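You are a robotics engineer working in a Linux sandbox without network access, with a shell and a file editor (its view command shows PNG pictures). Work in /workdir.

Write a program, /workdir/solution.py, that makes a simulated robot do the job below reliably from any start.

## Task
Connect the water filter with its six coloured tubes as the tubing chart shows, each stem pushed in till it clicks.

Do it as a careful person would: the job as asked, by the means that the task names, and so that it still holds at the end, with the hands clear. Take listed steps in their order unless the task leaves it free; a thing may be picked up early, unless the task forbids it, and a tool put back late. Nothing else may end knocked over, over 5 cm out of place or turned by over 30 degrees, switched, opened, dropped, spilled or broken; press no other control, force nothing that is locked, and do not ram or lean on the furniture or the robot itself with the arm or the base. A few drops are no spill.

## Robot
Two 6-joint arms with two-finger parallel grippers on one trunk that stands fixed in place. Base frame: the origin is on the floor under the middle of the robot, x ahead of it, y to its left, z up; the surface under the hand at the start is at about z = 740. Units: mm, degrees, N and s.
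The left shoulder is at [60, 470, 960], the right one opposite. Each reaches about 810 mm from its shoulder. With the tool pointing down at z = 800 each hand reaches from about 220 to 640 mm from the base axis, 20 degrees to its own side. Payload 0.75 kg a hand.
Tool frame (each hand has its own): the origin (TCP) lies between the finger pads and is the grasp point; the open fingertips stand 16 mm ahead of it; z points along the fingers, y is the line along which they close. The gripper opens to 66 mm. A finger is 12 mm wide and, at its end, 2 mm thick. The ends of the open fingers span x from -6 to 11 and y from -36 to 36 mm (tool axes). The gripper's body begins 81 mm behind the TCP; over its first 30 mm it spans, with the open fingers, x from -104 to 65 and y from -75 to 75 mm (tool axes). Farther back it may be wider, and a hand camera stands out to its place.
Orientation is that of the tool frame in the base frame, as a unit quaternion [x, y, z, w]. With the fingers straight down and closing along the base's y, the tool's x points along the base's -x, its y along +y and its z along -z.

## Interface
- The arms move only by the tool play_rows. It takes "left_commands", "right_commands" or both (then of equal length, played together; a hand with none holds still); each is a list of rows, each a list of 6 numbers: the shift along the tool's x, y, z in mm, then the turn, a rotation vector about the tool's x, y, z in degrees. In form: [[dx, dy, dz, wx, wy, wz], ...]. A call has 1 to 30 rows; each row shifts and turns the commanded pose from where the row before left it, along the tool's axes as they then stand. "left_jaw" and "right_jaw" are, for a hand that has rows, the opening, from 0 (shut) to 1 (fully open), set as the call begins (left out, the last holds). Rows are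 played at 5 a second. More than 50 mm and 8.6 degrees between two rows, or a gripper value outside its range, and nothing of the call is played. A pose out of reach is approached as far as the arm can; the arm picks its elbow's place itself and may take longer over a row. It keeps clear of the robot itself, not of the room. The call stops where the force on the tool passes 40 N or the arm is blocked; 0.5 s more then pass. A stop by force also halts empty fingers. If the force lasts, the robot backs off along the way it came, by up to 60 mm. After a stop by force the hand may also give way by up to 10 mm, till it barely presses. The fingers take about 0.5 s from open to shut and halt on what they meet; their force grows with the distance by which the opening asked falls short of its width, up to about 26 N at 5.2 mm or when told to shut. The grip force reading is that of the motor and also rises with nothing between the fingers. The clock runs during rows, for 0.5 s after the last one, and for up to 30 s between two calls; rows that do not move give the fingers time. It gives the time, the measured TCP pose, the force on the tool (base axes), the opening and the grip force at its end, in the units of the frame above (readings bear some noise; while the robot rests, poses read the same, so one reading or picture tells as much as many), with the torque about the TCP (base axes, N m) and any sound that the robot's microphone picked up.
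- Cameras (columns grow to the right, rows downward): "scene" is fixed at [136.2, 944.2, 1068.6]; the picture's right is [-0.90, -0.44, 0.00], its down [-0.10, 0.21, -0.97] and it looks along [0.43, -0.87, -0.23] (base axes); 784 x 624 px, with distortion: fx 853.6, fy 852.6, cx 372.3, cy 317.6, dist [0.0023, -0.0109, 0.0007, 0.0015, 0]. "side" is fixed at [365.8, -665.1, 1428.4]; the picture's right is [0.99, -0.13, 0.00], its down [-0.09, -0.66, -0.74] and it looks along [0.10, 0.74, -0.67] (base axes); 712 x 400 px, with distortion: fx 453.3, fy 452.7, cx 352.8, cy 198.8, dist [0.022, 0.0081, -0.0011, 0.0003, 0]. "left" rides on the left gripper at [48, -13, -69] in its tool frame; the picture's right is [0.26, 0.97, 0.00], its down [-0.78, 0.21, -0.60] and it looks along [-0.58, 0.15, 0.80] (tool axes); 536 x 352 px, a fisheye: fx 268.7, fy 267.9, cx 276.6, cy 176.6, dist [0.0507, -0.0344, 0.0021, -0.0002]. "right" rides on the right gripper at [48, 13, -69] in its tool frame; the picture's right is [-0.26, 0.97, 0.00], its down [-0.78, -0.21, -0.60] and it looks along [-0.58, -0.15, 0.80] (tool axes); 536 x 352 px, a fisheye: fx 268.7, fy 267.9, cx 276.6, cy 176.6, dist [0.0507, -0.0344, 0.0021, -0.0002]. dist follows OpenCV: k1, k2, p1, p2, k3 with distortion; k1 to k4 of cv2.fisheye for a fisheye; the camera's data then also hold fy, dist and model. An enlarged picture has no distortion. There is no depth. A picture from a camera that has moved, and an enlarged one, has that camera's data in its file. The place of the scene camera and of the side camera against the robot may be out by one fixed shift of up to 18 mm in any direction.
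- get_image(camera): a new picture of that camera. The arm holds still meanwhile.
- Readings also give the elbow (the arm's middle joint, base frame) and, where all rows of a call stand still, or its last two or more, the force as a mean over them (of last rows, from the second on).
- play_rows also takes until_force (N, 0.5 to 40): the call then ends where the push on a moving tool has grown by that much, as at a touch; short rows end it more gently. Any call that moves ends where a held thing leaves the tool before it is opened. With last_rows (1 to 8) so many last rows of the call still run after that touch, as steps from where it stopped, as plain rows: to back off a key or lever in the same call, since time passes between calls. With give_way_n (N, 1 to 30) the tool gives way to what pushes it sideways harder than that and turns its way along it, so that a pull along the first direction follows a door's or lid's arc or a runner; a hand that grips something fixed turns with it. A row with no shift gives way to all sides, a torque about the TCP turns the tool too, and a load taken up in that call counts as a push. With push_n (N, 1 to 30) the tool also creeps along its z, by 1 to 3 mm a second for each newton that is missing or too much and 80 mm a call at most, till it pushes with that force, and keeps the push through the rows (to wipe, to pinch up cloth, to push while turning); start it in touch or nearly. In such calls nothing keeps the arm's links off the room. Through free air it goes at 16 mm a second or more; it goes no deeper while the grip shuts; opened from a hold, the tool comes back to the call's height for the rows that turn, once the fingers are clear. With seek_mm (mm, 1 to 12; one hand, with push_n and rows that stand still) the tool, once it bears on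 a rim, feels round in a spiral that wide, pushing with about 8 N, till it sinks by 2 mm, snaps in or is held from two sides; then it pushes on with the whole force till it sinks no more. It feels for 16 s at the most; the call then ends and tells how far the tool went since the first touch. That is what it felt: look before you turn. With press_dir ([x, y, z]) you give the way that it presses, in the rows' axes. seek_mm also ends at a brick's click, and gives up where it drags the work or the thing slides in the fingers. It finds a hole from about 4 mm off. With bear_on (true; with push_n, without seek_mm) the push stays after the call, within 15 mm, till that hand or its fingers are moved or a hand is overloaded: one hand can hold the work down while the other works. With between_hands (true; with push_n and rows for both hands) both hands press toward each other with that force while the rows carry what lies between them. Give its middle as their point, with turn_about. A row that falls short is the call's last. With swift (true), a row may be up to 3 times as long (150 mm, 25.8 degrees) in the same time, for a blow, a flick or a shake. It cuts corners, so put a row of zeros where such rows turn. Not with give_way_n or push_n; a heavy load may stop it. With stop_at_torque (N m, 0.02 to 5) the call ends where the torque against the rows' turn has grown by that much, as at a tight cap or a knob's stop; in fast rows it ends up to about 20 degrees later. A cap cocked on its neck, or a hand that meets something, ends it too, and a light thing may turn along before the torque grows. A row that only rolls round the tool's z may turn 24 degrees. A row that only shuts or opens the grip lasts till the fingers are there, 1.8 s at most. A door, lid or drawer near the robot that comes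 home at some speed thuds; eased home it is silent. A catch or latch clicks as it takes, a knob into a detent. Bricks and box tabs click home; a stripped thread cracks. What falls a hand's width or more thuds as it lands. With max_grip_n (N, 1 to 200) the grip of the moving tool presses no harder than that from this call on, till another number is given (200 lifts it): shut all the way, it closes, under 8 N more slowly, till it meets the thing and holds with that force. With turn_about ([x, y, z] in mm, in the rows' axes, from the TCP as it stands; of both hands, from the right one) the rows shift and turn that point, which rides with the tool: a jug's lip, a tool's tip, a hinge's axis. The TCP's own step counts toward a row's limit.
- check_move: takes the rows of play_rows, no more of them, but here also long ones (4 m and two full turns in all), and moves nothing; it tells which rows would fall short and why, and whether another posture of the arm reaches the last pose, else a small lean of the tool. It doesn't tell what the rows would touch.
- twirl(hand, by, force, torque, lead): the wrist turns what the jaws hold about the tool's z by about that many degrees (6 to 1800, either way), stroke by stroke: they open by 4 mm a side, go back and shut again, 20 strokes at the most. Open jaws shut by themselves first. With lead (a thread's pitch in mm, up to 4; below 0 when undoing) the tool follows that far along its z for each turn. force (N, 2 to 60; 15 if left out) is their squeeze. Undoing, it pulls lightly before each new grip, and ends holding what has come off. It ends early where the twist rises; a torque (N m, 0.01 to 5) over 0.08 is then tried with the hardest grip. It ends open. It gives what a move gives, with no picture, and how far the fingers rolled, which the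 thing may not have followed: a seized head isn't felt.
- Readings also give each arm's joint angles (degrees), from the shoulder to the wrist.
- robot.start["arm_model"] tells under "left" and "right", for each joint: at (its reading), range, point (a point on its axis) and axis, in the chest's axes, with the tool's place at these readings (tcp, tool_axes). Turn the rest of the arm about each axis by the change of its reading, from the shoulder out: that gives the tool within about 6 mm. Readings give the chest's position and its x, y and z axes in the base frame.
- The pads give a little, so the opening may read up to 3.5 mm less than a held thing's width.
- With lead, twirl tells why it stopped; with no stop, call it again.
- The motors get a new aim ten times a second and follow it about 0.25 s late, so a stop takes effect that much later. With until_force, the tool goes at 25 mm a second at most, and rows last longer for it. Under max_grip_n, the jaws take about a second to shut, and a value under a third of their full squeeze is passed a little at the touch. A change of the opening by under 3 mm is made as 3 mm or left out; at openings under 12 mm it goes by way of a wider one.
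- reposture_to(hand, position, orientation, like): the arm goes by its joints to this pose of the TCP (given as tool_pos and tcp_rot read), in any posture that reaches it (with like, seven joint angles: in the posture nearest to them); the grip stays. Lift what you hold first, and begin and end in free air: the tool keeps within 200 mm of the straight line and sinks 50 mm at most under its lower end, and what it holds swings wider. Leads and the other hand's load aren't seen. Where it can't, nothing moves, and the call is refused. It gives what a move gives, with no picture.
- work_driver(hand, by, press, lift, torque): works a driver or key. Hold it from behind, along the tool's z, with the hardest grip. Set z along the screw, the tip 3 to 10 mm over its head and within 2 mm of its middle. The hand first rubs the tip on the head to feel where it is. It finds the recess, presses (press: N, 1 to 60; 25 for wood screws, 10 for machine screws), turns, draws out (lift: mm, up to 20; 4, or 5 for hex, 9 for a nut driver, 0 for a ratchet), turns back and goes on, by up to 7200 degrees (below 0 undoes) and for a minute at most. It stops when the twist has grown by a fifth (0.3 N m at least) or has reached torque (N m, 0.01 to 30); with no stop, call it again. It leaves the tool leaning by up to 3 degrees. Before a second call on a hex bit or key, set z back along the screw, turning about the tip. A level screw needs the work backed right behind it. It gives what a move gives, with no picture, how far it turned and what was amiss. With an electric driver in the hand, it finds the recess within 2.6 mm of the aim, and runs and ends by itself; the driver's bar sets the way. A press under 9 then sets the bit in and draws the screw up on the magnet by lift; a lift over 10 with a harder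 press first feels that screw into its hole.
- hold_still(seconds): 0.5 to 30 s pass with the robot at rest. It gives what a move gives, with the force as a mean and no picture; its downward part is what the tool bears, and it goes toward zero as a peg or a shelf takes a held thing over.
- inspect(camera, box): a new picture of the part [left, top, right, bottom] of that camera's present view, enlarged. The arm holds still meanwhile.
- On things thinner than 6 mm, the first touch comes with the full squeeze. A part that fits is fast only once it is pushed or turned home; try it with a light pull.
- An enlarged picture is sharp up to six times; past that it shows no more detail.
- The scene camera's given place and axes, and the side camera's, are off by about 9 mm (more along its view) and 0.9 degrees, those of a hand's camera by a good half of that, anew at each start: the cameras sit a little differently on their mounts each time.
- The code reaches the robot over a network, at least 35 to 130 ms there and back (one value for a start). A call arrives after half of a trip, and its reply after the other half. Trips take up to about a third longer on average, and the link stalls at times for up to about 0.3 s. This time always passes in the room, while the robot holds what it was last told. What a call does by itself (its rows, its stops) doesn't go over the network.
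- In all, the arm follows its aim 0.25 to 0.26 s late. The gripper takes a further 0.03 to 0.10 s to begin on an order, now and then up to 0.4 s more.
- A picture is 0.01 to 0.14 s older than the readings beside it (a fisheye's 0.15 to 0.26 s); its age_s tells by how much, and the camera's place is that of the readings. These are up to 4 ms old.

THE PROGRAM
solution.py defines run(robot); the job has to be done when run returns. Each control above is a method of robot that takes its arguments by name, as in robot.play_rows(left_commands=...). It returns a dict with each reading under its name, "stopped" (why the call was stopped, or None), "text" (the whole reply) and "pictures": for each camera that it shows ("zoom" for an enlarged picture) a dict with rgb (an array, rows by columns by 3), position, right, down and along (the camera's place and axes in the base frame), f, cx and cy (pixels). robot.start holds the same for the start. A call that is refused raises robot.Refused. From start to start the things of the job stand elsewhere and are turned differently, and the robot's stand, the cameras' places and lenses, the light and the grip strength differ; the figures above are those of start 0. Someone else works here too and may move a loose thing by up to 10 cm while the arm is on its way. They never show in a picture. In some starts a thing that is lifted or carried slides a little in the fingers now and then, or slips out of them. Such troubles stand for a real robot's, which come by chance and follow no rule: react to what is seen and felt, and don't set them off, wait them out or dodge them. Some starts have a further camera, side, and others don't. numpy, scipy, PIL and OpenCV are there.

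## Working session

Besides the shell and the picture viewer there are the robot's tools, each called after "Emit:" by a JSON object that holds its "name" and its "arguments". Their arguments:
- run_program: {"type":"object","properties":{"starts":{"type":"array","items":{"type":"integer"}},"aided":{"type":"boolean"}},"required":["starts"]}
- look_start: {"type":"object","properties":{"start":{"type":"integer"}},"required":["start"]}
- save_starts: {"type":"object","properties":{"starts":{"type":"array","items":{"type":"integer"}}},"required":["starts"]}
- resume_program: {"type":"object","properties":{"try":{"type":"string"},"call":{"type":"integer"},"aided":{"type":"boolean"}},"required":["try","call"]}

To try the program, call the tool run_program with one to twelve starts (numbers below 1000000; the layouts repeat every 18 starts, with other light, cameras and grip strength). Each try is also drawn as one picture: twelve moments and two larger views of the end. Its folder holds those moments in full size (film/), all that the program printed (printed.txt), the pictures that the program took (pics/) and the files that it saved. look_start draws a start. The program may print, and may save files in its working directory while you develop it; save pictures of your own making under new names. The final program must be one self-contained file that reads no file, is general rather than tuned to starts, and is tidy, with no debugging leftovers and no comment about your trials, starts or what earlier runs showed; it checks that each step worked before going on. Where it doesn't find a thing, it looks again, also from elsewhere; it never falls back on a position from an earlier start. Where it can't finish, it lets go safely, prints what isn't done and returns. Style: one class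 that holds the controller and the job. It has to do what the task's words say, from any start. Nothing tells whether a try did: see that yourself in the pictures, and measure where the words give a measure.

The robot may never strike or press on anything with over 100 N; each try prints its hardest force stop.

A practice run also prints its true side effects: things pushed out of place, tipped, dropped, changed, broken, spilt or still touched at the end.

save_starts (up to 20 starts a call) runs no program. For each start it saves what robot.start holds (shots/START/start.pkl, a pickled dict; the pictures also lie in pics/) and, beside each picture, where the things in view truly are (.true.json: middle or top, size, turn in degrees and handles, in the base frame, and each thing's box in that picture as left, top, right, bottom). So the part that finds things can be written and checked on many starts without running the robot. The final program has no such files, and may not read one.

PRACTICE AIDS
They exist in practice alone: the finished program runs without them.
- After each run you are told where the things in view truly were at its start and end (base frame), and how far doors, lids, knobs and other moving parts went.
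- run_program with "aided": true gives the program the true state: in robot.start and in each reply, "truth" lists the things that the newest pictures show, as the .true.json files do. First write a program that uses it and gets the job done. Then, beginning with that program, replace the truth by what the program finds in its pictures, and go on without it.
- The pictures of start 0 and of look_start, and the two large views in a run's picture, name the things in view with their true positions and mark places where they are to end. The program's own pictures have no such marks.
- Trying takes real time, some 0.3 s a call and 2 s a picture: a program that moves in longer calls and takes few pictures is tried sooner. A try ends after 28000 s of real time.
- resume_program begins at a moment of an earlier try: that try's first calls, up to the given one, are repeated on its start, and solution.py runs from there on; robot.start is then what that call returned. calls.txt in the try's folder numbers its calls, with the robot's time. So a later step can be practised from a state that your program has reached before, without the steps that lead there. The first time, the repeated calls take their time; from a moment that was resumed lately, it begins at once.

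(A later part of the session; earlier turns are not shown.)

View /workdir/runs/039_start1010/film.png

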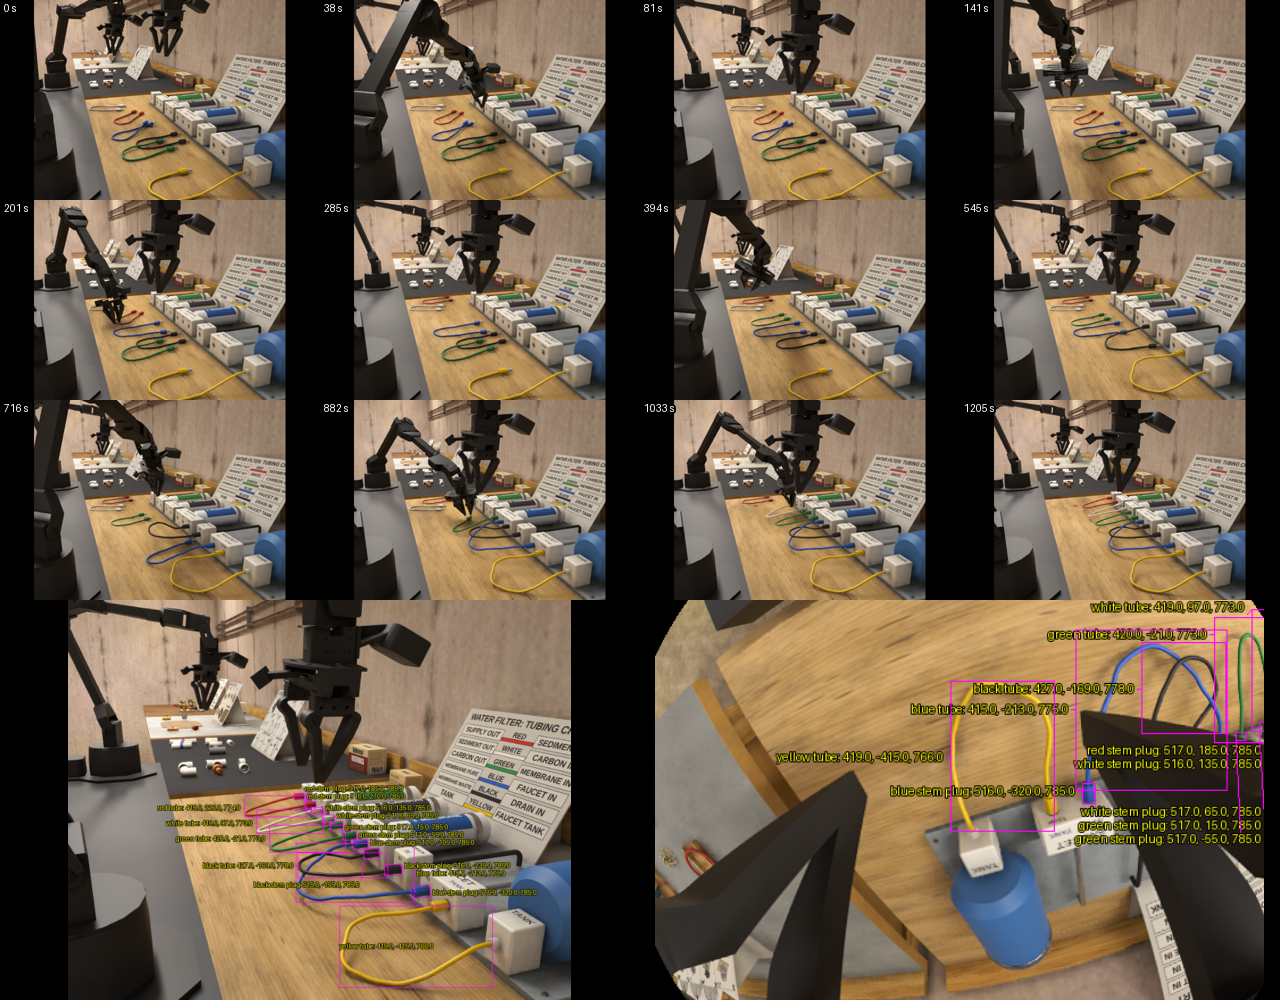

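```bash
cd /workdir && sed -n 140,620p solution.py
```

```text
        for _ in range(rounds):
            order = np.argsort(-values)[:size]
            flock, values = flock[order], values[order]
            leader, one, other = (flock[random.integers(n, size=size)] for n in (size // 5, size, size))
            trials = leader + random.uniform(0.2, 0.9, (size, 1)) * (one - other)
            flock, values = np.vstack([flock, trials]), np.r_[values, score(trials, scale)]
    return flock[values.argmax()], values.max()


class FilterPlumber:
    def __init__(self, robot):
        self.robot = robot
        self.reading = robot.start
        self.arm = {hand: self.read_arm(hand) for hand in HANDS}
        self.aim = {hand: self.read_pose(hand) for hand in HANDS}
        self.lens = {hand: robot.start['pictures'][hand] for hand in HANDS}
        self.mount = {hand: self.read_mount(hand) for hand in HANDS}
        self.calibration = {hand: np.zeros(len(CALIBRATION_SPREAD)) for hand in HANDS}
        self.sightings = {hand: [] for hand in HANDS}
        self.rising = {hand: np.ones(6, bool) for hand in HANDS}
        self.extra_lag = {hand: np.zeros(6) for hand in HANDS}
        self.wood = {}
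        self.active = None
        self.tubes = {}
        self.plugs = {}
        self.failures = []
        self.seated = set()
        self.setbacks = Counter()
        self.clicked = False

    # ---------------------------------------------------------------- arm model

    def read_arm(self, hand):
        model = self.robot.start['arm_model'][hand]
        chest = frame(np.array(self.reading['chest axes']).T, self.reading['chest position'])
        tool = frame(Rotation.from_matrix(np.array(model['tool_axes']).T).as_matrix(), model['tcp'])
        return dict(at=np.radians(model['at'])[JOINTS], range=np.radians(model['range'])[JOINTS],
                    point=carry(chest, model['point'])[JOINTS],
                    axis=unit(np.array(model['axis'])[JOINTS] @ chest[:3, :3].T), tool=chest @ tool)

    def read_pose(self, hand):
        return frame(Rotation.from_quat(self.reading[hand + '_tcp_rot']).as_matrix(), self.reading[hand + '_tool_pos'])

    def read_mount(self, hand):
        lens = self.lens[hand]
        axes = Rotation.from_matrix(np.array([lens['right'], lens['down'], lens['along']]).T).as_matrix()
        return np.linalg.inv(self.read_pose(hand)) @ frame(axes, lens['position'])

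    def forward(self, hand, angles):
        """The tool's pose and Jacobian at these joint angles."""
        arm, pose, axes, points = self.arm[hand], np.eye(4), [], []
        for axis, point, change in zip(arm['axis'], arm['point'], angles - arm['at']):
            axes.append(pose[:3, :3] @ axis)
            points.append(carry(pose, point))
            rotation = turn(axis * change)
            pose = pose @ frame(rotation, point - rotation @ point)
        pose = pose @ arm['tool']
        return pose, np.vstack([np.cross(axes, pose[:3, 3] - np.array(points)).T, np.array(axes).T])

    def inverse(self, hand, goal):
        """Joint angles for a pose, elbow up and wrist unflipped, or None where it is out of reach."""
        offset = goal[:3, 3] - 200 * goal[:3, 2] - self.arm[hand]['point'][0]
        bearing = np.arctan2(offset[1], offset[0])
        angles = np.array([bearing, 0.6, 1.3, 0.0, 1.0, bearing])
        for _ in range(40):
            pose, jacobian = self.forward(hand, angles)
            miss = np.r_[goal[:3, 3] - pose[:3, 3], turn_vector(goal[:3, :3] @ pose[:3, :3].T)]
            change = np.linalg.lstsq(jacobian, miss, rcond=None)[0]
            angles = angles + change * min(1.0, 0.4 / (abs(change).max() + 1e-12))
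            angles[[2, 4]] = np.maximum(angles[[2, 4]], 0.05)
            if abs(change).max() < 1e-6:
                low, high = self.arm[hand]['range'].T
                return angles if ((angles > low) & (angles < high)).all() else None
        return None

    # ---------------------------------------------------------------- motion

    def play(self, hand, goal, opening=None, step=30.0, least=2, rest=1, **options):
        """Moves the commanded pose straight to goal. False if the robot stopped on the way."""
        if opening is not None:
            options[hand + '_jaw'] = float(min(1.0, opening / FULL_OPENING))
        start = pose = self.aim[hand]
        shift, twist = goal[:3, 3] - start[:3, 3], turn_vector(start[:3, :3].T @ goal[:3, :3])
        count = int(np.ceil(max(least, np.linalg.norm(shift) / step, np.degrees(np.linalg.norm(twist)) / 6)))
        rows = []
        for part in np.arange(1, count + 1) / count:
            row = np.linalg.inv(pose) @ frame(start[:3, :3] @ turn(twist * part), start[:3, 3] + shift * part)
            rows.append([*row[:3, 3].round(1), *np.degrees(turn_vector(row)).round(2)])  # as the robot rounds them
            pose = pose @ frame(turn(np.radians(rows[-1][3:])), rows[-1][:3])
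        rows += [[0.0] * 6] * rest
        for first in range(0, len(rows), 30):
            commands = {hand + '_commands': np.array(rows[first:first + 30]).tolist()}
            self.reading = self.robot.play_rows(**commands, **options)
            self.clicked |= any(word in self.reading['text'] for word in ('snap', 'click'))
            if self.reading['stopped']:
                self.aim[hand] = self.holding_aim(hand)
                return False
        self.aim[hand] = pose
        return True

    def repose(self, hand, goal):
        """Goes to a pose by the joints, which also makes the commanded pose known again after a stop."""
        angles = self.inverse(hand, goal)
        options = {} if angles is None else {'like': np.insert(np.degrees(angles), 2, 0).tolist()}
        position, orientation = goal[:3, 3].tolist(), Rotation.from_matrix(goal[:3, :3]).as_quat().tolist()
        try:
            self.reading = self.robot.reposture_to(hand=hand, position=position, orientation=orientation, **options)
            self.aim[hand], self.extra_lag[hand] = goal, np.zeros(6)
        except self.robot.Refused:
            self.play(hand, goal)

    def where(self, hand):
        """The tool's pose in the board frame."""
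        angles = np.radians(self.reading[hand + '_joint angles'])[JOINTS]
        return self.true_pose(hand, self.read_pose(hand), self.forward(hand, angles)[1])

    def angles_for(self, hand, goal):
        """The joint readings that put the tool at this pose in the board frame, or None."""
        read, jacobian = np.eye(4), np.zeros((6, 6))
        for _ in range(3):
            read = read @ np.linalg.inv(self.true_pose(hand, read, jacobian)) @ goal
            read = read @ np.linalg.inv(self.true_pose(hand, read, jacobian)) @ goal
            angles = self.inverse(hand, read)
            if angles is None:
                return None
            jacobian = self.forward(hand, angles)[1]
        return angles

    def go(self, hand, goal, push=None, **options):
        """Moves the tool to a pose in the board frame, allowing for the joints' lag and for a push at the grip."""
        angles = self.angles_for(hand, goal)
        if angles is None:
            return False
        before = self.inverse(hand, self.read_pose(hand))
        if push is None and before is not None:
            self.rising[hand] = np.where(abs(angles - before) > np.radians(0.25), angles > before, self.rising[hand])
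        pose, jacobian = self.forward(hand, angles)
        lag = np.where(self.rising[hand], *(LAGS + LAG_GROWTH * abs(jacobian[2, 1]))) + self.extra_lag[hand]
        if push is not None:
            lag -= np.r_[push, np.cross(pose[:3, :3] @ GRIP_POINT, push)] @ jacobian / STIFFNESS
        finished = self.play(hand, self.forward(hand, angles - np.radians(lag))[0], **options)
        after = self.inverse(hand, self.read_pose(hand))
        if finished and push is None and after is not None:
            self.extra_lag[hand] = np.clip(self.extra_lag[hand] + 0.45 * np.degrees(after - angles), -1.5, 1.5)
        return finished

    def holding_aim(self, hand):
        """The command under which the hand stays where it is, neither pushing nor pulling."""
        angles = np.radians(self.reading[hand + '_joint angles'])[JOINTS]
        pose, jacobian = self.forward(hand, angles)
        lifted = self.forward(hand, angles - np.radians(SAG * abs(jacobian[2, 1])))[0]
        return self.read_pose(hand) @ np.linalg.inv(pose) @ lifted

    def grip(self, hand, force=200):
        """Shuts the fingers; gives the width of what they hold."""
        self.play(hand, self.aim[hand], 0, rest=5, max_grip_n=force)
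        return self.reading[hand + '_gripper_width']

    def park(self, hand):
        self.repose(hand, frame(attitude(), (300, SIDE[hand] * 430, 1020)))

    def use(self, hand):
        """Gets the other hand out of the way."""
        if self.active not in (None, hand):
            self.park(self.active)
        self.active = hand

    # ---------------------------------------------------------------- cameras

    def look(self, hand, point, size, shade=0.45):
        """An enlarged picture, size pixels of the camera's view wide, around a point given in the tool's axes."""
        lens, ray = self.lens[hand], unit(carry(np.linalg.inv(self.mount[hand]), point))
        middle = np.array([lens['cx'], lens['cy']]) + lens['f'] * np.arccos(ray[2]) * unit(ray[:2])
        corner = np.clip(middle - size / 2, 0, np.array(lens['rgb'].shape[1::-1]) - size).astype(int).tolist()
        view = dict(self.robot.inspect(camera=hand, box=corner + [edge + size for edge in corner])['pictures']['zoom'])
        view.update(hand=hand, shade=shade, read=self.read_pose(hand), opening=self.reading[hand + '_gripper_width'],
                    jacobian=self.forward(hand, np.radians(self.reading[hand + '_joint angles'])[JOINTS])[1])
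        view['log'] = np.log(view['rgb'].astype(np.float32) + 8)
        view['light'] = view['log'].mean(2)
        view['open'] = self.beside_fingers(view)
        return view

    def true_pose(self, hand, read, jacobian, calibration=None):
        """Where in the board frame the tool is when it reads so."""
        board_shift, board_turn, joints, tool_shift, tool_turn = np.split(
            self.calibration[hand] if calibration is None else calibration, [3, 6, 10, 13])
        twist = jacobian[..., 1:5] @ joints
        bent = Rotation.from_rotvec(twist[..., 3:]).as_matrix() @ read[..., :3, :3]
        pose = read.copy()
        pose[..., :3, :3] = turn(board_turn) @ bent @ turn(tool_turn)
        pose[..., :3, 3] = (read[..., :3, 3] + twist[..., :3] + bent @ tool_shift
                            - BOARD_GUESS - board_shift) @ turn(board_turn).T
        return pose

    def camera(self, view):
        return self.true_pose(view['hand'], view['read'], view['jacobian']) @ self.mount[view['hand']]

    def pixels(self, view, points):
        return project(view, carry(np.linalg.inv(self.camera(view)), points))

    @staticmethod
    def finger_outline(side, opening, length):
        """Corners of a finger's outline as the hand's camera sees it, back to this length from its tip."""
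        corners = np.array([[5 + 0.2 * length, 2 + 0.45 * length, 16 - length], [5, 2, 16], [5, 0, 16],
                            [-5, 0, 16], [-5 - 0.35 * length, 0.1 * length, 16 - length]])
        return (corners + [0, opening / 2, 0]) * [1, side, 1]

    def beside_fingers(self, view):
        """1 where the picture shows the room and 0 where it shows the hand's own fingers."""
        mask = np.ones(view['light'].shape, np.float32)
        for side in (1, -1):
            root = np.array([[-40, 10, -60], [-20, 60, -60], [20, 60, -20]]) + [0, view['opening'] / 2, 0]
            outline = np.vstack([self.finger_outline(side, view['opening'], 40), root * [1, side, 1]])
            corners = project(view, carry(np.linalg.inv(self.mount[view['hand']]), outline))
            cv2.fillPoly(mask, [np.clip(corners, -9000, 9000).astype(np.int32)], 0)
        return cv2.erode(mask, np.ones((9, 9)))

    def in_sight(self, hand, points):
        """By how much points in the tool's axes clear the camera's view of the nearer finger, as it holds a plug."""
        eye, side = self.mount[hand][:3, 3], -SIDE[hand]
        normal = unit(np.cross([5, side * 6.8, 16] - eye, [0.2, 0.1 * side, -1]))
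        return (eye - points) @ normal * side * np.sign(normal[1])

    def find_fingers(self, hand, views):
        """Corrects the camera's place on the hand from where it sees the fingertips."""
        mount = self.mount[hand]

        def score(shifts, scale):
            total = 0.0
            for view in views:
                light = blur(view['light'], scale / 2)
                for side in (1, -1):
                    corners = self.finger_outline(side, view['opening'], 15)
                    edges = np.array([np.linspace(a, b, 8)[1:-1] for a, b in zip(corners, corners[1:])])
                    seen = project(view, (edges - mount[:3, 3] - shifts[:, None, None]) @ mount[:3, :3])
                    along = unit(seen[:, :, -1:] - seen[:, :, :1])
                    outward = side * scale * np.stack([-along[..., 1], along[..., 0]], -1)
                    contrast = sample(light, seen + outward) - sample(light, seen - outward)
                    total = total + np.tanh(contrast).mean(2) @ [0.3, 0.05, 0.35, 0.3]
            return total / (2 * len(views))

        shift, quality = evolve(score, np.zeros(3), np.full(3, 5.0), (12, 5, 1.5))
        if quality > 0.3:
            mount[:3, 3] += shift
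        return quality

    # ---------------------------------------------------------------- ports

    def find_rings(self, view, centre, reach, pitch, scale=1.0):
        """Ring-like spots on the plane of the ports near centre, as (support from 0 to 1, point), best first."""
        margin = int(np.ceil(10 * scale / pitch))
        across, up = (np.arange(-n, n + 1) * pitch for n in (np.array(reach) / pitch).astype(int) + margin)
        grid = centre + np.stack(np.broadcast_arrays(0.0, across[None], up[:, None]), -1)
        patch = blur(sample(view['light'], self.pixels(view, grid), np.nan), 0.8)
        slope_up, slope_across = np.nan_to_num(np.gradient(patch, pitch))
        strength = np.hypot(slope_up, slope_across) + 0.05
        offsets = np.arange(-margin, margin + 1) * pitch
        radius = np.hypot(offsets[None], offsets[:, None]) + 1e-6
        weight = sum(sign * np.exp(-0.5 * ((radius - edge * scale) / (0.6 * pitch)) ** 2) for edge, sign in RING_EDGES)
        weight = weight / abs(weight).sum() / radius
        support = (cv2.filter2D(slope_across / strength, -1, weight * offsets[None])
                   + cv2.filter2D(slope_up / strength, -1, weight * offsets[:, None]))
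        peaks = (support == cv2.dilate(support, np.ones((margin, margin)))) & (support > 0.15)
        rings = []
        for row, column in np.argwhere(peaks[margin:-margin, margin:-margin]) + margin:
            lines = support[row, column - 1:column + 2], support[row - 1:row + 2, column]
            finer = [0.5 * (a - c) / (a - 2 * b + c - 1e-9) for a, b, c in lines]
            rings.append((support[row, column], grid[row, column] + np.r_[0, finer] * pitch))
        return sorted(rings, key=lambda ring: -ring[0])

    def note_port(self, view, port, point):
        camera = self.camera(view)
        ray = unit((point - camera[:3, 3]) @ camera[:3, :3])
        self.sightings[view['hand']].append((view['read'], view['jacobian'], PORTS[port], ray))

    def calibrate(self, hand):
        """Fits the hand's calibration to all its sightings of ports; gives each sighting's miss in mm."""
        reads, jacobians, ports, rays = map(np.array, zip(*self.sightings[hand]))

        def misses(scaled):
            cameras = self.true_pose(hand, reads, jacobians, scaled * CALIBRATION_SPREAD) @ self.mount[hand]
            local = np.einsum('nij,ni->nj', cameras[:, :3, :3], ports - cameras[:, :3, 3])
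            return np.cross(local, rays), np.linalg.norm(local, axis=1, keepdims=True)

        def residuals(scaled):
            miss, distance = misses(scaled)
            miss = miss / (0.15 + 0.001 * distance)
            return np.r_[(miss / (1 + (miss ** 2).sum(1, keepdims=True) / 9) ** 0.25).ravel(), scaled]

        scaled = least_squares(residuals, self.calibration[hand] / CALIBRATION_SPREAD).x
        self.calibration[hand] = scaled * CALIBRATION_SPREAD
        return np.linalg.norm(misses(scaled)[0], axis=1)

    @staticmethod
    def match_ports(points):
        """The largest set of these points that is spaced like the row of ports, as {port: point}."""
        best, along = {}, PORTS[:, 1]
        for first in points:
            for second in points[abs(first[1] - points[:, 1] - 80) < 52]:
                for port in range(len(PORTS) - 1):
                    stretch = (first[1] - second[1]) / (along[port] - along[port + 1])
                    if not 0.6 < stretch < 1.6 or abs(first[2] - second[2]) > 0.2 * (first[1] - second[1]):
                        continue
                    match = {port: first, port + 1: second}
                    for other in sorted(set(range(len(PORTS))) - set(match), key=lambda k: abs(k - port - 0.5)):
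                        near = sorted(match, key=lambda k: abs(k - other))[:3]
                        line = np.polyfit(along[near], [match[k] for k in near], 1)
                        distance = np.linalg.norm(points - line[0] * along[other] - line[1], axis=1)
                        if distance.min() < 2 + 0.07 * abs(along[other] - along[near[0]]):
                            match[other] = points[distance.argmin()]
                    best = max(best, match, key=len)
        return best

    def find_board(self, views):
        """Gives the hand its first calibration from pictures of the row of ports, all taken from one place."""
        view = views[0]
        centre = np.array([0.0, self.camera(view)[1, 3], PORT_HEIGHT])
        rings = sorted((ring for part in views for scale in (0.75, 0.87, 1.0, 1.15, 1.32)
                        for ring in self.find_rings(part, centre, (520, 100), 0.7, scale)[:12]), key=lambda r: -r[0])
        points = []
        for support, point in rings:
            if support > 0.4 and all(np.linalg.norm(point - other) > 8 for other in points):
                points.append(point)
        match = self.match_ports(np.array(points[:25]).reshape(-1, 3))
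        if len(match) >= 7:
            for port, point in match.items():
                self.note_port(view, port, point)
            if np.median(self.calibrate(view['hand'])) < 1.0:
                return True
        self.sightings[view['hand']].clear()
        self.calibration[view['hand']][:] = 0
        return False

    def sight_ports(self, view, reach, ports=range(len(PORTS))):
        """Refines the hand's calibration with the open ports that this picture shows."""
        camera, count = self.camera(view), 0
        for port in ports:
            ray = PORTS[port] - camera[:3, 3]
            distance = np.linalg.norm(ray)
            if ray[0] > 0.35 * distance and distance < 1.4 * view['f']:
                rings = self.find_rings(view, PORTS[port], (reach, reach), np.clip(distance / view['f'], 0.25, 0.5))
                if rings and rings[0][0] > 0.5:
                    self.note_port(view, port, rings[0][1])
                    count += 1
        if count:
            self.calibrate(view['hand'])
        return count

    # ---------------------------------------------------------------- plugs

    def learn_wood(self, views):
        """Takes the table's colour as the measure for a camera's brightness and colour cast."""
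        x, y = np.meshgrid(np.arange(-250, -30, 3), np.arange(-700, 100, 3))
        colours = []
        for view in views:
            pixels = self.pixels(view, np.stack([x, y, 0 * x], -1))
            colours.append(sample(view['log'], pixels)[sample(view['open'], pixels) > 0.99])
        self.wood[views[0]['hand']] = np.median(np.vstack(colours), axis=0)

    def likeness(self, view, colour, window=...):
        """For each pixel of a picture, or of a window in it, how much it looks like this tube."""
        if colour not in view:
            red, green, blue = np.moveaxis(blur(view['log'], 0.8) - self.wood[view['hand']], -1, 0)
            light, warm, cool = (red + green + blue) / 3 + view['shade'], red - green + 0.22, blue - green - 0.42
            plain = ramp(warm, -0.3, -0.15) * ramp(warm, 0.45, 0.25) * ramp(cool, 0.4, 0.25)
            grey = ramp(cool, -0.43 - 0.15 * view['shade'], -0.28) * ramp(cool, 0.26, 0.14)
            maps = dict(
                red=ramp(warm, 0.45, 0.7) * ramp(cool, -0.8, -0.6),
                green=ramp(warm, -0.03, -0.25) * ramp(cool, -0.05, -0.25),
                blue=ramp(cool, 0.15, 0.35),
                yellow=ramp(cool, -0.72, -0.98) * ramp(warm, -0.1, 0.05) * ramp(warm, 0.7, 0.55),
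                black=ramp(light, -0.2, -0.55) * plain * grey,
                white=ramp(cool, -0.34, -0.2) * ramp(light, -0.25, 0.0) * plain)
            view.update({kind: (255 * values).astype(np.uint8) for kind, values in maps.items()})
        return view[colour][window] / np.float32(255)

    def tube_mask(self, view, colour):
        """The pixels of a tube's colour in a survey; for black and white, without wide areas, gleams and fringes."""
        mask = self.likeness(view, colour) * view['open']
        if colour not in ('black', 'white'):
            return mask
        middle = self.camera(view)[1, 3]
        corners = np.clip([(x, middle + y, 0) for x, y in ((0, 450), (0, -450), (-500, -450), (-500, 450))], *TABLE)
        table = cv2.fillPoly(np.zeros_like(mask), [self.pixels(view, corners).astype(np.int32)], 1)
        if colour == 'black':
            mask = np.maximum(mask, cv2.erode(cv2.dilate(mask, np.ones((3, 3))), np.ones((3, 3))))
        rivals = self.likeness(view, 'blue') + self.likeness(view, 'black') * (colour == 'white')
        thick = cv2.dilate(cv2.erode(mask, np.ones((4, 4)), anchor=(1, 1)), np.ones((4, 4)), anchor=(2, 2))
        wide = cv2.dilate(blur(mask, 20), np.ones((35, 35)))
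        return np.where(cv2.dilate(rivals, np.ones((9, 9))) > 0.5, thick, mask) * table * ramp(wide, 0.7, 0.6)

    def trace_tube(self, views, colour):
        """Points in space on a tube and its plugs: each pixel of its colour, at the height on which the views agree."""
        heights = np.arange(3.0, 110, 3)
        masks = [self.tube_mask(view, colour) for view in views]
        layers = [np.dstack([blur(mask, 2), view['open']]) for view, mask in zip(views, masks)]
        cloud = [np.zeros((0, 3))]
        for view, mask in zip(views, masks):
            camera = self.camera(view)
            pixels = 2 * np.argwhere(mask[::2, ::2] > 0.5)[:, ::-1] - [view['cx'] - 0.5, view['cy'] - 0.5]
            rays = np.c_[pixels / view['f'], np.ones(len(pixels))] @ camera[:3, :3].T
            points = camera[:3, 3] + rays[:, None] * ((heights - camera[2, 3]) / rays[:, 2:])[..., None]
            points = points[(points[:, -1, 0] < 0) & (points[:, 0, 0] > TABLE[0, 0] - 60)][:3000]
            if not len(points):
                continue
            votes = sum(sample(layer, self.pixels(other, points))
                        for other, layer in zip(views, layers) if other is not view) + np.zeros(points.shape[:2] + (2,))
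            tree = cKDTree(points[:, 0])
            near = tree.sparse_distance_matrix(tree, 16, output_type='coo_matrix')
            near.data = np.exp(-near.data ** 2 / 60)
            company = near @ np.ones(len(points))
            agreed, seen = (near @ votes[..., k] / company[:, None] for k in (0, 1))
            agreement = (agreed + 0.06) / (seen + 0.2) - 0.0015 * heights
            points = points[np.arange(len(points)), agreement.argmax(1)]
            cloud.append(points[(agreement.max(1) > 0.25) & (company > 8) & (points[:, 0] < -11)])
        cloud = np.vstack(cloud)
        return cloud[np.unique((cloud / [1.5, 1.5, 6]).round(), axis=0, return_index=True)[1]]

    @staticmethod
    def attached(cloud, anchors):
        """The part of a cloud that hangs together with any of these points or, without any, its largest part."""
        tree = cKDTree(np.vstack([*anchors, cloud])[:, :2])
        links = tree.sparse_distance_matrix(tree, 20, output_type='coo_matrix')
        labels = connected_components(links, directed=False)[1]
        kept = labels[:len(anchors)] if anchors else np.bincount(labels, minlength=1).argmax()
        return cloud[np.isin(labels[len(anchors):], kept)]

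    def lies_across(self, views, upper, lower):
        """How much of one tube is seen with another coming out on both its sides, as where it lies on that one."""
        points = self.tubes[upper][cKDTree(self.tubes[lower][:, :2]).query(self.tubes[upper][:, :2])[0] < 8]
        offsets = np.multiply.outer([7, 12], heading(np.radians(np.arange(0, 180, 15)), np.zeros(12))).reshape(-1, 3)
        count = 0.0
        for view in views if len(points) else ():
            above, below = (ramp(blur(self.tube_mask(view, colour), 2), 0.6, 0.8) for colour in (upper, lower))
            one, other = (sample(below, self.pixels(view, points[:, None] + side * offsets)) for side in (1, -1))
            count += (sample(above, self.pixels(view, points[:, None])) * one * other).max(1).sum()
        return count

    @staticmethod
    def spot_plugs(cloud, colour):
        """The parts of a tube's cloud that are shaped like a plug, as (likeness, rough pose), best first."""
        squash = np.array([1, 1, 0.15])
        tree = cKDTree(cloud * squash)

        def filled(centres, offsets):
            places = centres.reshape((-1,) + (1,) * (offsets.ndim - 1) + (3,)) + offsets
            return (tree.query(places * squash, distance_upper_bound=2.2)[0] < 2.2).mean(-1)

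        yaws = np.radians(np.arange(-180, 180, 10))
        ahead, aside = heading(yaws, 0 * yaws), heading(yaws + np.pi / 2, 0 * yaws)
        centres = cloud[filled(cloud, 6.5 * ahead[::3]) > 0.6]
        centres = centres[np.unique((centres / [2.5, 2.5, 12]).round(), axis=0, return_index=True)[1]]

        def zone(lengths, widths):
            return filled(centres, np.stack([a * ahead + b * aside for a in lengths for b in widths], 1))

        match = (zone((-9, -3, 3, 9), (-7, 7)) + 0.3 * zone((-20, -28, -36), (0,)) - 0.5 * zone((-6, 6), (-13, 13))
                 - 0.4 * zone((-20, 19), (-7.5, 7.5)) - 0.3 * zone((35, 40) if colour == 'white' else (19, 26), (0,)))
        plugs = []
        for index in np.argsort(-match, axis=None)[:(match > 0.6).sum()]:
            centre, yaw = centres[index // len(yaws)], yaws[index % len(yaws)]
            if all(np.linalg.norm(centre - plug[:3]) > 12 or np.cos(yaw - plug[3]) < -0.5 for _, plug in plugs):
                plugs.append((match.flat[index], np.r_[centre[:2], max(centre[2], BODY_RADIUS), yaw, 0]))
        return plugs[:6]

    def leads_into(self, colour, port):
        """Whether the last survey shows this tube running up to the port."""
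        return (abs(self.tubes[colour] - PORTS[port] - [-45, 0, -2]) < [15, 9, 14]).all(1).sum() > 30

    def failures_near(self, colour, place, radius):
        """How often a grasp of this tube has come to nothing near a place."""
        return sum(kind == colour and np.linalg.norm(other - place) < radius for kind, other in self.failures)

    def find_plugs(self, views, colour):
        """The plugs of a tube that these views show, as (belief, pose), best first."""
        stuck = {port: np.r_[PORTS[port] - [17, 0, 0], 0, 0] for port in CHART[colour] if self.leads_into(colour, port)}
        roughs = [(likeness, rough) for likeness, rough in self.spot_plugs(self.tubes[colour], colour)
                  if all(np.linalg.norm(rough[:3] - plug[:3]) > 25 for plug in stuck.values())]
        roughs += [(1.0, plug) for port, plug in stuck.items() if port not in self.seated]
        found = []
        for likeness, rough in roughs:
```

```bash
cd /workdir && sed -n 620,1010p solution.py
```

```text
        for likeness, rough in roughs:
            ends = rough[:3] + np.outer([-BODY_END, 0, BODY_END], heading(*rough[3:]))
            showing = [view for view in views if sample(view['open'], self.pixels(view, ends)).min() > 0.5]
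            showing = sorted(showing, key=lambda view: abs(self.camera(view)[1, 3] - rough[1]))[:3]
            if showing and (TABLE[0, :2] < rough[:2]).all() and rough[1] < TABLE[1, 1] + 25:
                spread = np.array([2.5, 2, 3 if len(showing) > 1 else 0.5, 0.15, 0.06 if rough[2] < 13 else 0.2])
                plug, fit = self.fit_plug(showing, [self.camera(view) for view in showing], colour, rough, spread)
                along, aside, _ = ((self.tubes[colour] - plug[:3]) @ turn([0, 0, plug[3]])).T
                fan = (abs(np.hypot(along, aside) - 42) < 5) & (abs(aside) < 25)
                tail = min(1, (fan & (along < 0)).sum() / 10) - min(1, (fan & (along > 0)).sum() / 10)
                doubts = self.failures_near(colour, plug[:3], 15)
                found.append((fit + 0.4 * (likeness - 1) + 0.2 * (tail - 1) - 0.1 * doubts, plug))
        found.sort(key=lambda entry: -entry[0])
        return [(belief, plug) for k, (belief, plug) in enumerate(found)
                if belief > 0.3 and all(np.linalg.norm(plug[:3] - other[:3]) > 13 for _, other in found[:k])]

    @staticmethod
    def plug_outline(plugs, eye, grown):
        """Points on the outlines of plugs seen from eye, grown by some mm: body sides and ends, stem sides and tip."""
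        middle, axis = plugs[:, None, :3], heading(plugs[:, 3], plugs[:, 4])[:, None]
        sight = unit(middle + BODY_END * axis - eye)
        aside = unit(np.cross(axis, sight))
        slant = (axis * sight).sum(-1, keepdims=True)
        steep = np.sqrt(np.maximum(1 - slant ** 2, 0.05))
        upward = np.sign(slant) * np.cross(axis, aside)

        def sides(first, last, radius):
            steps = first + (last - first) * np.linspace(0, 1, 8)[:, None]
            return np.concatenate([middle + steps * axis + side * (radius + grown) * aside for side in (1, -1)], 1)

        def end(at, radius, degrees):
            angles = np.radians(degrees)[:, None]
            rim = np.sin(angles) * (radius + grown) * aside + np.sign(at) * np.cos(angles) * radius * upward
            return middle + (at + np.sign(at) * grown * np.cos(angles) / steep) * axis + rim

        hidden = np.clip(BODY_END + 7 * np.maximum(slant, 0) / steep + 1, 0, STEM_END - 2)
        return (sides(-BODY_END + 2, BODY_END - 2, BODY_RADIUS),
                end(-BODY_END + 0.9, BODY_RADIUS - 0.2, [-75, -65, -55, -45, 45, 55, 65, 75]),
                end(BODY_END - 0.3, BODY_RADIUS - 0.25, np.linspace(-70, 70, 12)),
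                sides(hidden, STEM_END - 1, STEM_RADIUS),
                end(STEM_END - 0.8, STEM_RADIUS, np.linspace(-70, 70, 10)))

    def patch(self, view, camera, colour, plug, scale, held):
        """The part of a picture around a plug, blurred to a scale in mm, as (scale, corner, colours, log picture)."""
        zoom = view['f'] / np.linalg.norm(plug[:3] - camera[:3, 3])
        scale = max(scale, 1.3 / zoom)
        middle = project(view, carry(np.linalg.inv(camera), plug[:3]))
        corner = np.clip(middle - 50 * zoom, 0, len(view['log']) - 20).astype(int)
        window = tuple(slice(edge, edge + int(100 * zoom) + 20) for edge in corner[::-1])
        shown = 1 if held else view['open'][window]
        kinds = np.dstack([self.likeness(view, kind, window) * shown for kind in (colour, 'white')])
        return scale, corner, blur(kinds, 0.5 * scale * zoom), blur(view['log'][window], 0.5 * scale * zoom)

    def fit_plug(self, views, cameras, colour, start, spread, held=False):
        """The plug's pose that best explains the pictures, and how well it does so, from 0 to 1."""
        shares, scales = (0.25, 0.15, 0.2, 0.2, 0.2), (1.6, 0.7, 0.2)
        if not held and start[0] + STEM_END * np.cos(start[3]) > -10:
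            # The stem is in a port or lost against the blocks.
            stuck, shares = self.port_of(colour, start) is not None, (0.45, 0.3, 0.25, 0, 0)
            spread = np.array([3, 0.7, 0.4, 0.02, 0.02]) if stuck else spread * [1, 1, 1, 1, 0.1]
        outline = self.plug_outline(start[None], cameras[0][:3, 3], 0)
        sizes = [part.shape[1] for part in outline]
        weights, on_stem = np.repeat(np.divide(shares, sizes), sizes), np.repeat([False] * 3 + [True] * 2, sizes)
        if held:
            weights = weights * (self.in_sight(views[0]['hand'], carry(FLIP, np.concatenate(outline, 1)[0])) > 0)
        patches = {scale: [self.patch(view, camera, colour, start, scale, held) for view, camera in zip(views, cameras)]
                   for scale in scales}

        def score(plugs, scale):
            total = 0.0
            for view, camera, (width, corner, kinds, log) in zip(views, cameras, patches[scale]):
                eye = camera[:3, 3]
                rims = (np.concatenate(self.plug_outline(plugs, eye, grown), 1) for grown in (-width, width))
                inner, outer = (project(view, (rim - eye) @ camera[:3, :3]) - corner for rim in rims)
                within, without = sample(kinds, inner), sample(kinds, outer)
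                step = sample(log, inner) - sample(log, outer)
                step = abs(step.mean(-1)) + 2 * abs(step[..., 2] - step[..., 0])
                edge = step / (step + 0.25)
                body = within[..., 0] * (edge + 1 - without[..., 0]) / 2
                stem = within[..., 1] * edge * (1 if colour == 'white' else 1 - without[..., 0])
                total = total + np.where(on_stem, stem, body) @ weights / weights.sum()
            return total / len(views) - 0.004 * (((plugs - start) / spread) ** 2).sum(1)

        return evolve(score, start, spread, scales, size=100)

    # ---------------------------------------------------------------- getting to know the scene

    def easy_pose(self, hand, point, ahead, yaw, lean, rolls=range(0, 50, 5), elbow=55):
        """The pose with point this far ahead of the tool, rolled no more than it takes to keep the elbow bent."""
        for roll in rolls:
            rotation = attitude(yaw, lean, -SIDE[hand] * roll)
            pose = frame(rotation, point - rotation @ ahead)
            angles = self.angles_for(hand, pose)
            if angles is not None and np.degrees(angles[2]) >= elbow:
                return pose
        return None

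    def get_bearings(self, hand):
        """Calibrates a hand's camera against its fingers and against the row of ports."""
        side = SIDE[hand]
        self.use(hand)
        for x, y in ((300, 330), (280, 200), (330, 450)):
            views = []
            for opening in (30, FULL_OPENING):
                self.play(hand, frame(attitude(), (x - opening, side * y, 940)), opening, least=4)
                views.append(self.look(hand, (0, 0, 12), 160 + 2 * opening))
            if self.find_fingers(hand, views) > 0.3:
                break
        else:
            return False
        for x, y, z in ((330, 100, 920), (360, 180, 900), (300, 30, 950), (330, 260, 920)):
            self.play(hand, frame(attitude(0, 42), (x, side * y, z)))
            if self.find_board([self.look(hand, (-20, aside, 200), 230) for aside in (-190, 0, 190)]):
                break
        else:
            return False
        own = np.flatnonzero(side * (PORTS[:, 1] - self.base_origin(hand)[1]) > -60)
        near, far = own[::side][0], own[::side][-1]
        for port, ahead, yaw, lean in ((far, 150, 20, 30), (far, 80, 0, 20), (own[len(own) // 2], 110, -25, 10),
                                       (own[len(own) // 2], 160, 15, 40), (near, 150, -30, 20), (near, 80, 0, 15)):
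            point = np.array([-0.45 * ahead, 0, ahead])
            pose = self.easy_pose(hand, PORTS[port], point, -side * yaw, lean)
            if pose is not None and self.go(hand, pose):
                self.sight_ports(self.look(hand, point, 260), 14)
        return True

    def base_origin(self, hand):
        """Where the origin of the base frame lies in the board frame."""
        return -(BOARD_GUESS + self.calibration[hand][:3]) @ turn(self.calibration[hand][3:6]).T

    def survey(self, x, lean, first):
        """Pictures the table from above, and finds the tubes and their plugs in the pictures."""
        views, ahead = [], np.array([-68, 0, 366])
        for hand in HANDS[::-1] if self.active == 'right' else HANDS:
            for y in range(first, -770, -140)[::-SIDE[hand]]:
                if (y > self.base_origin('left')[1]) == (hand == 'left'):
                    pose = self.easy_pose(hand, np.array([x, y, 0]), ahead, 0, lean, elbow=45)
                    self.use(hand)
                    if pose is not None and self.go(hand, pose, opening=FULL_OPENING):
                        views.append(self.look(hand, ahead, 265, shade=0.0))
            own = [view for view in views if view['hand'] == hand]
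            if own and hand not in self.wood:
                self.learn_wood(own)
        self.find_tubes(views)
        return views

    def find_tubes(self, views):
        """Traces each tube, finds its plugs, and drops what doesn't hang together with them."""
        for colour, ports in CHART.items():
            self.tubes[colour] = self.trace_tube(views, colour)
            self.plugs[colour] = self.find_plugs(views, colour)
            anchors = [plug[:3] for _, plug in self.plugs[colour][:len(ports)]]
            anchors += [PORTS[port] - [35, 0, 0] for port in self.seated.intersection(ports)]
            self.tubes[colour] = self.attached(self.tubes[colour], anchors)

    # ---------------------------------------------------------------- planning

    def strain(self, hand, pose, longest=580):
        """What a pose costs the arm: nothing unless it is stretched, its wrist straight or the stand too near."""
        tool = pose[:3, 3] - self.base_origin(hand)
        wrist = tool - 200 * pose[:3, 2] - self.arm[hand]['point'][1]
        stretch = np.linalg.norm(wrist)
        if stretch > longest or (tool - 120 * pose[:3, 2])[::2].sum() < STAND:
            return np.inf
        outward, bend = wrist / stretch, np.arccos(stretch / ARM_LENGTH)
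        forearm = outward * np.cos(bend) - unit([0, 0, 1] - outward[2] * outward) * np.sin(bend)
        wrist_bend = np.degrees(np.arccos(forearm @ pose[:3, 2]))
        return 0.15 * max(0, stretch - longest + 45) + 0.06 * max(0, 30 - wrist_bend) ** 2

    def reaches(self, hand, poses):
        return all(self.angles_for(hand, pose) is not None for pose in poses)

    def fixtures(self, y, with_board=True):
        """Points around y on the seated plugs and on the front of the board."""
        rims = np.array([(x, 8 * np.cos(a), 8 * np.sin(a)) for x in range(-26, 0, 5) for a in np.linspace(0, np.pi, 5)])
        points = [PORTS[port] + rims for port in self.seated if abs(PORTS[port, 1] - y) < 100]
        if with_board:
            points += [[(x, y + aside, z) for aside in range(-120, 120, 4) if PORTS[-1, 1] - 160 < y + aside < 45
                        for x, z in ((-10, 4), (-2, 25), (-2, 50), (-2, 73), (15, 75), (40, 75), (70, 100))]]
        return np.vstack([np.zeros((0, 3))] + [np.reshape(part, (-1, 3)) for part in points])

    @staticmethod
    def crowding(pose, opening, tubes, fixtures):
        """What it costs to bring the fingers to a pose: for tubes caught or touched, and for fixtures touched."""
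        x, y, z = carry(np.linalg.inv(pose), np.vstack([tubes, fixtures])).T
        length, aside = 20 - z, abs(y) - opening / 2
        flare = np.clip(length - 3, 0, 62)
        touched = (length > 0) & (x > -6 - 0.36 * flare) & (x < 6 + 0.3 * flare) & (aside < 2.5 + 0.33 * flare)
        touched |= (length > 95) & (abs(y) < 78) & (x > np.where(length > 105, -106, -30)) & (x < 66)
        loose = np.arange(len(x)) < len(tubes)
        caught, trodden, brushed = (min(1, (touched & loose & kind).sum() / 12)
                                    for kind in (aside < 1, length < 15, True))
        return 40 * caught + 10 * trodden + 4 * brushed + 100 * (touched & ~loose).any()

    @staticmethod
    def grasp_pose(thing, grip, back=0.0):
        """The tool's pose round a plug or a piece of tube, no lower than the table allows, drawn back by some mm."""
        rotation = attitude(np.degrees(thing[3]), grip.lean + np.degrees(thing[4]), grip.roll)
        middle = thing[:3] + grip.shift * heading(*thing[3:])
        sunk = max(0, abs(rotation[2]) @ [5, grip.opening / 2 + 2, 5] - middle[2] - 0.5)
        return frame(rotation, middle - rotation @ (GRIP_POINT + [0, 0, back + sunk]))

    def other_tubes(self, colour):
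        return np.vstack([cloud for other, cloud in self.tubes.items() if other != colour])

    def clutter(self, colour, thing):
        """The points of all tubes around a plug or a piece of tube, without its own."""
        points = []
        for other, cloud in self.tubes.items():
            along, aside, above = ((cloud - thing[:3]) @ turn([0, 0, thing[3]])).T
            own = (other == colour) & (abs(along) < 45) & (abs(aside) < 12) & (abs(above) < 25)
            points.append(cloud[~own & (np.hypot(along, aside) < 90)])
        return np.vstack(points)

    def best_grip(self, hand, colour, thing, for_push):
        """The cheapest way for a hand to grasp a plug so that it can be pushed home, or else a piece of tube."""
        tubes, fixtures, grips = self.clutter(colour, thing), self.fixtures(thing[1]), []
        shifts = (-5, -2.5, 0, 3) if for_push else (0,)
        for lean, roll, shift, opening in product(range(3, 29, 5), range(-40, 41, 10), shifts, (20, 26)):
            grip = Grip(0, hand, lean, roll, shift, opening)
            pose = self.grasp_pose(thing, grip)
            cost = self.strain(hand, pose) + 0.1 * abs(roll) + (opening < 25)
            if cost == np.inf:
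                continue
            shallow = (carry(np.linalg.inv(pose), thing[:3]) - GRIP_POINT)[2]
            crowding = self.crowding(pose, opening, tubes, fixtures)
            if for_push:
                room = STEM_END - shift + 30 * np.tan(np.radians(lean)) - FINGER_ROOM
                cost += 0.2 * abs(lean - 17) + 0.3 * abs(shift + 2.5)
                cost += 0.9 * max(0, 5 - room) ** 2 + 1.2 * max(0, shallow) ** 2
            else:
                cost += 0.2 * abs(lean - 8) + 3 * max(0, shallow - 2)
            grips.append(grip._replace(cost=cost + crowding))
            for entry in (40, 55) if for_push and 8 < crowding < 100 else ():
                outside = self.grasp_pose(thing, grip._replace(shift=shift + entry))
                extra = self.strain(hand, outside) + self.crowding(outside, opening, tubes, fixtures)
                extra += 0.1 * (entry + crowding) + 2 * (opening < 25)
                grips.append(grip._replace(cost=cost + extra, entry=entry))
        feasible = (grip for grip in sorted(grips)[:60]
                    if self.reaches(hand, (self.grasp_pose(thing, grip._replace(shift=grip.shift + grip.entry), back)
                                           for back in (0, 120))))
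        return next(feasible, Grip(np.inf, hand, 0, 0, 0, 0))

    def best_push(self, hand, colour, port, lean):
        """The cheapest roll with which a hand can push a plug into this port, as (cost, roll)."""
        plug, pushes = np.r_[PORTS[port] - [BODY_END + 2, 0, 0], 0, 0], []
        tubes = self.other_tubes(colour)
        tubes = tubes[(abs(tubes - plug[:3]) < 80).all(1)]
        for roll in range(-45, 46, 5):
            poses = [self.grasp_pose(plug, Grip(0, hand, lean, roll, shift, 14)) for shift in (0, -20, -40)]
            crowding = max(self.crowding(pose, 18, tubes, self.fixtures(plug[1], False)) for pose in poses)
            pushes.append((self.strain(hand, poses[0], 568) + 0.5 * crowding + 0.15 * abs(roll), roll))
        return min(pushes)

    def best_place(self, colour, plug, port, grip, pose):
        """Where a hand that holds a tube at pose should lay its plug, as (cost, the hand's pose there)."""
        tree = cKDTree(np.vstack([self.other_tubes(colour), self.fixtures(plug[1], False), TANK])[:, :2])
        pushers = [hand for hand in HANDS if self.best_push(hand, colour, port, 17)[0] < np.inf]
        anchors = [PORTS[other] for other in CHART[colour] if other in self.seated] + [TANK] * (colour == 'yellow')
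        best, slack = (np.inf, None), 260 - np.linalg.norm(pose[:2, 3] - plug[:2])
        twists = {0, -np.clip(plug[3], -1.2, 1.2)}
        for x, y, twist in product(range(-230, -50, 15), plug[1] + np.arange(-330, 331, 15), twists):
            place, yaw = np.array([x, y, BODY_RADIUS]), plug[3] + twist
            way = np.linalg.norm(place - plug[:3])
            cost = 0.02 * (way + abs(y - PORTS[port, 1])) + 20 * (way < 35)
            cost += 3 * abs(twist) + 15 * max(0, abs(yaw) - 0.9)
            if cost > best[0] or x < self.base_origin(grip.hand)[0] + 310:
                continue
            free = tree.query(place[:2] + np.outer([-14, -4, 6, 22], heading(yaw, 0.0)[:2]))[0]
            cost += 0.5 * np.maximum(0, [20, 24, 22, 8] - free).sum()
            goal = frame(turn([0, 0, twist]), place) @ moved(pose, -plug[:3])
            if cost > best[0] or any(np.linalg.norm(goal[:3, 3] - anchor) > slack for anchor in anchors):
                continue
            cost += self.strain(grip.hand, goal) + min(
                (self.strain(hand, self.grasp_pose(np.r_[place, yaw, 0], Grip(0, hand, 15, roll, 0, 20)), 572)
                 for hand in pushers for roll in (-10, 0, 10)), default=np.inf)
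            if cost < best[0]:
                best = cost, goal
        return best

    def tube_behind(self, colour, plug):
        """Poses of short pieces of a tube, following it back from its plug."""
        cloud, place, ahead, pieces = self.tubes[colour], plug[:3] - 16 * heading(*plug[3:]), heading(plug[3], 0.0), []
        for _ in range(8):
            near = cloud[np.linalg.norm((cloud - place + 14 * ahead) * [1, 1, 0.4], axis=1) < 7]
            if len(near) > 5:
                ahead = unit(unit((place - near.mean(0)) * [1, 1, 0]) + 0.5 * ahead)
                place = near.mean(0)
                pieces.append(np.r_[place[:2], max(3, place[2] - 9), np.arctan2(ahead[1], ahead[0]), 0])
            else:
                place = place - 14 * ahead
        return pieces

    @staticmethod
    def port_of(colour, plug):
        """The port of its tube in which a plug sticks, or None."""
        tip = plug[:3] + STEM_END * heading(*plug[3:])
        in_line = (port for port in CHART[colour] if (abs(plug[:3] - PORTS[port])[1:] < [6, 10]).all())
        return next(in_line, None) if tip[0] > 2 else None

    def pair_up(self, colour):
        """Gives the plugs that aren't home their ports, as (plug, port); reopens a port whose plug has come out."""
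        stuck = {self.port_of(colour, plug): plug for _, plug in self.plugs[colour][::-1]}
        loose = [(belief, plug) for belief, plug in self.plugs[colour] if self.port_of(colour, plug) is None]
        for port in self.seated.intersection(CHART[colour]):
            spare = sum(belief > 0.5 for belief, _ in loose) > len(set(CHART[colour]) - self.seated - set(stuck))
            if spare and not self.leads_into(colour, port):
                self.seated.remove(port)
        pairs = [(stuck[port], port) for port in CHART[colour] if port in stuck and port not in self.seated]
        ports = [port for port in CHART[colour] if port not in stuck and port not in self.seated]

        def rightness(plug):
            """How far the rest of the tube lies to the left of a plug."""
            return (np.vstack([self.tubes[colour], plug[:3]]).mean(0) - plug[:3]) @ heading(plug[3] + np.pi / 2, 0.0)

        loose = sorted((plug for _, plug in loose[:len(ports)]), key=rightness)
        if len(loose) == 1 and rightness(loose[0]) > 0:
            ports.reverse()
        for plug, port in zip(loose, ports):
            # The yaw is counted so that turning it back to zero leaves no loop in the tube.
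            middle = np.pi / 2 if port == CHART[colour][0] else -np.pi / 2
            pairs.append((np.r_[plug[:3], (plug[3] - middle + np.pi) % (2 * np.pi) + middle - np.pi, plug[4]], port))
        return pairs

    def best_shift(self, colour, plug, port, limit):
        """The cheapest way under a limit to move a plug by its tube, as (cost, arguments of that shift)."""
        holds = [(self.best_grip(hand, colour, piece, False), 1.5 * k, piece)
                 for k, piece in enumerate(self.tube_behind(colour, plug)) for hand in HANDS]
        best = limit, None
        for grip, distance, piece in sorted(holds, key=lambda hold: hold[0].cost + hold[1])[:3]:
            if grip.cost < best[0]:
                price, goal = self.best_place(colour, plug, port, grip, self.grasp_pose(piece, grip))
                if grip.cost + distance + price < best[0]:
                    best = grip.cost + distance + price, (colour, piece, port, grip, goal)
        return best

    def choose_plug(self):
        """The cheapest step toward connecting a plug, as (action, arguments), or None where none is found."""
        best = np.inf, None
        for colour in CHART:
            for plug, port in self.pair_up(colour):
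                stuck = self.port_of(colour, plug) is not None
                base = 40 * ORDER.index(port) - 100 * stuck
                for hand in HANDS:
                    cost = base + 15 * self.setbacks['connect', port] + 150 * max(0, abs(plug[3]) - 2.1)
                    if cost < best[0]:
                        grip = self.best_grip(hand, colour, plug, True)
                        cost += grip.cost + self.best_push(hand, colour, port, grip.lean)[0]
                        if cost < best[0]:
                            best = cost, (self.connect, (colour, plug, port, grip))
                # A tube with one end home tends to spring back from where it is put.
                cost = base + (25 if self.seated.isdisjoint(CHART[colour]) else 50) + 15 * self.setbacks['shift', port]
                if cost < best[0] and not stuck:
                    price, arguments = self.best_shift(colour, plug, port, best[0] - cost)
                    if arguments is not None:
                        best = cost + price, (self.shift, arguments)
        return best[1]

    # ---------------------------------------------------------------- sorting the loose tubes

    def loose_tubes(self):
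        """The tubes that are in no port and may still be moved as a whole, as {colour: poses of its ends}."""
        tubes = {}
        for colour in LANES:
            cloud, plugs = self.tubes[colour], [plug for _, plug in self.plugs[colour][:2]]
            if (len(cloud) > 100 and self.setbacks['move', colour] < 5 and self.seated.isdisjoint(CHART[colour])
                    and all(self.port_of(colour, plug) is None for plug in plugs)):
                tubes[colour] = np.array(plugs or [np.r_[cloud[cloud[:, 0].argmax()], 0, 0]])
        return tubes

    @staticmethod
    def looped(cloud):
        """Whether a tube crosses or touches itself."""
        cells = ((cloud - cloud.min(0))[:, :2] / 2).astype(int) + 3
        free = np.ones(cells.max(0) + 4, np.uint8)
        free[tuple(cells.T)] = 0
        regions = cv2.connectedComponentsWithStats(cv2.erode(free, np.ones((2, 2))), connectivity=4)[2]
        return (regions[1:, cv2.CC_STAT_AREA] > 20).sum() > 1

    def untidy(self, views):
        """The loose tubes that are out of their lanes, twisted, hard to grasp or on one that is needed first."""
        loose, tubes = self.loose_tubes(), {}
        for colour, ends in loose.items():
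            cloud, moves = self.tubes[colour], self.setbacks['move', colour]
            shifts, misses = (sum(self.setbacks[kind, port] for port in CHART[colour]) for kind in ('shift', 'connect'))
            low, high = np.percentile(cloud[:, 1], [1, 99]) - LANES[colour]
            leeway = 90 + 20 * moves + 150 * shifts
            astray = max(high, -low * (colour != 'black')) > leeway or (np.cos(ends[:, 3]) < 0).any()
            twisted = np.linalg.norm(ends[0, :2] - ends[-1, :2]) < 28 or self.looped(cloud) and moves < 3
            if astray or twisted or misses > 1:
                tubes[colour] = ends
```

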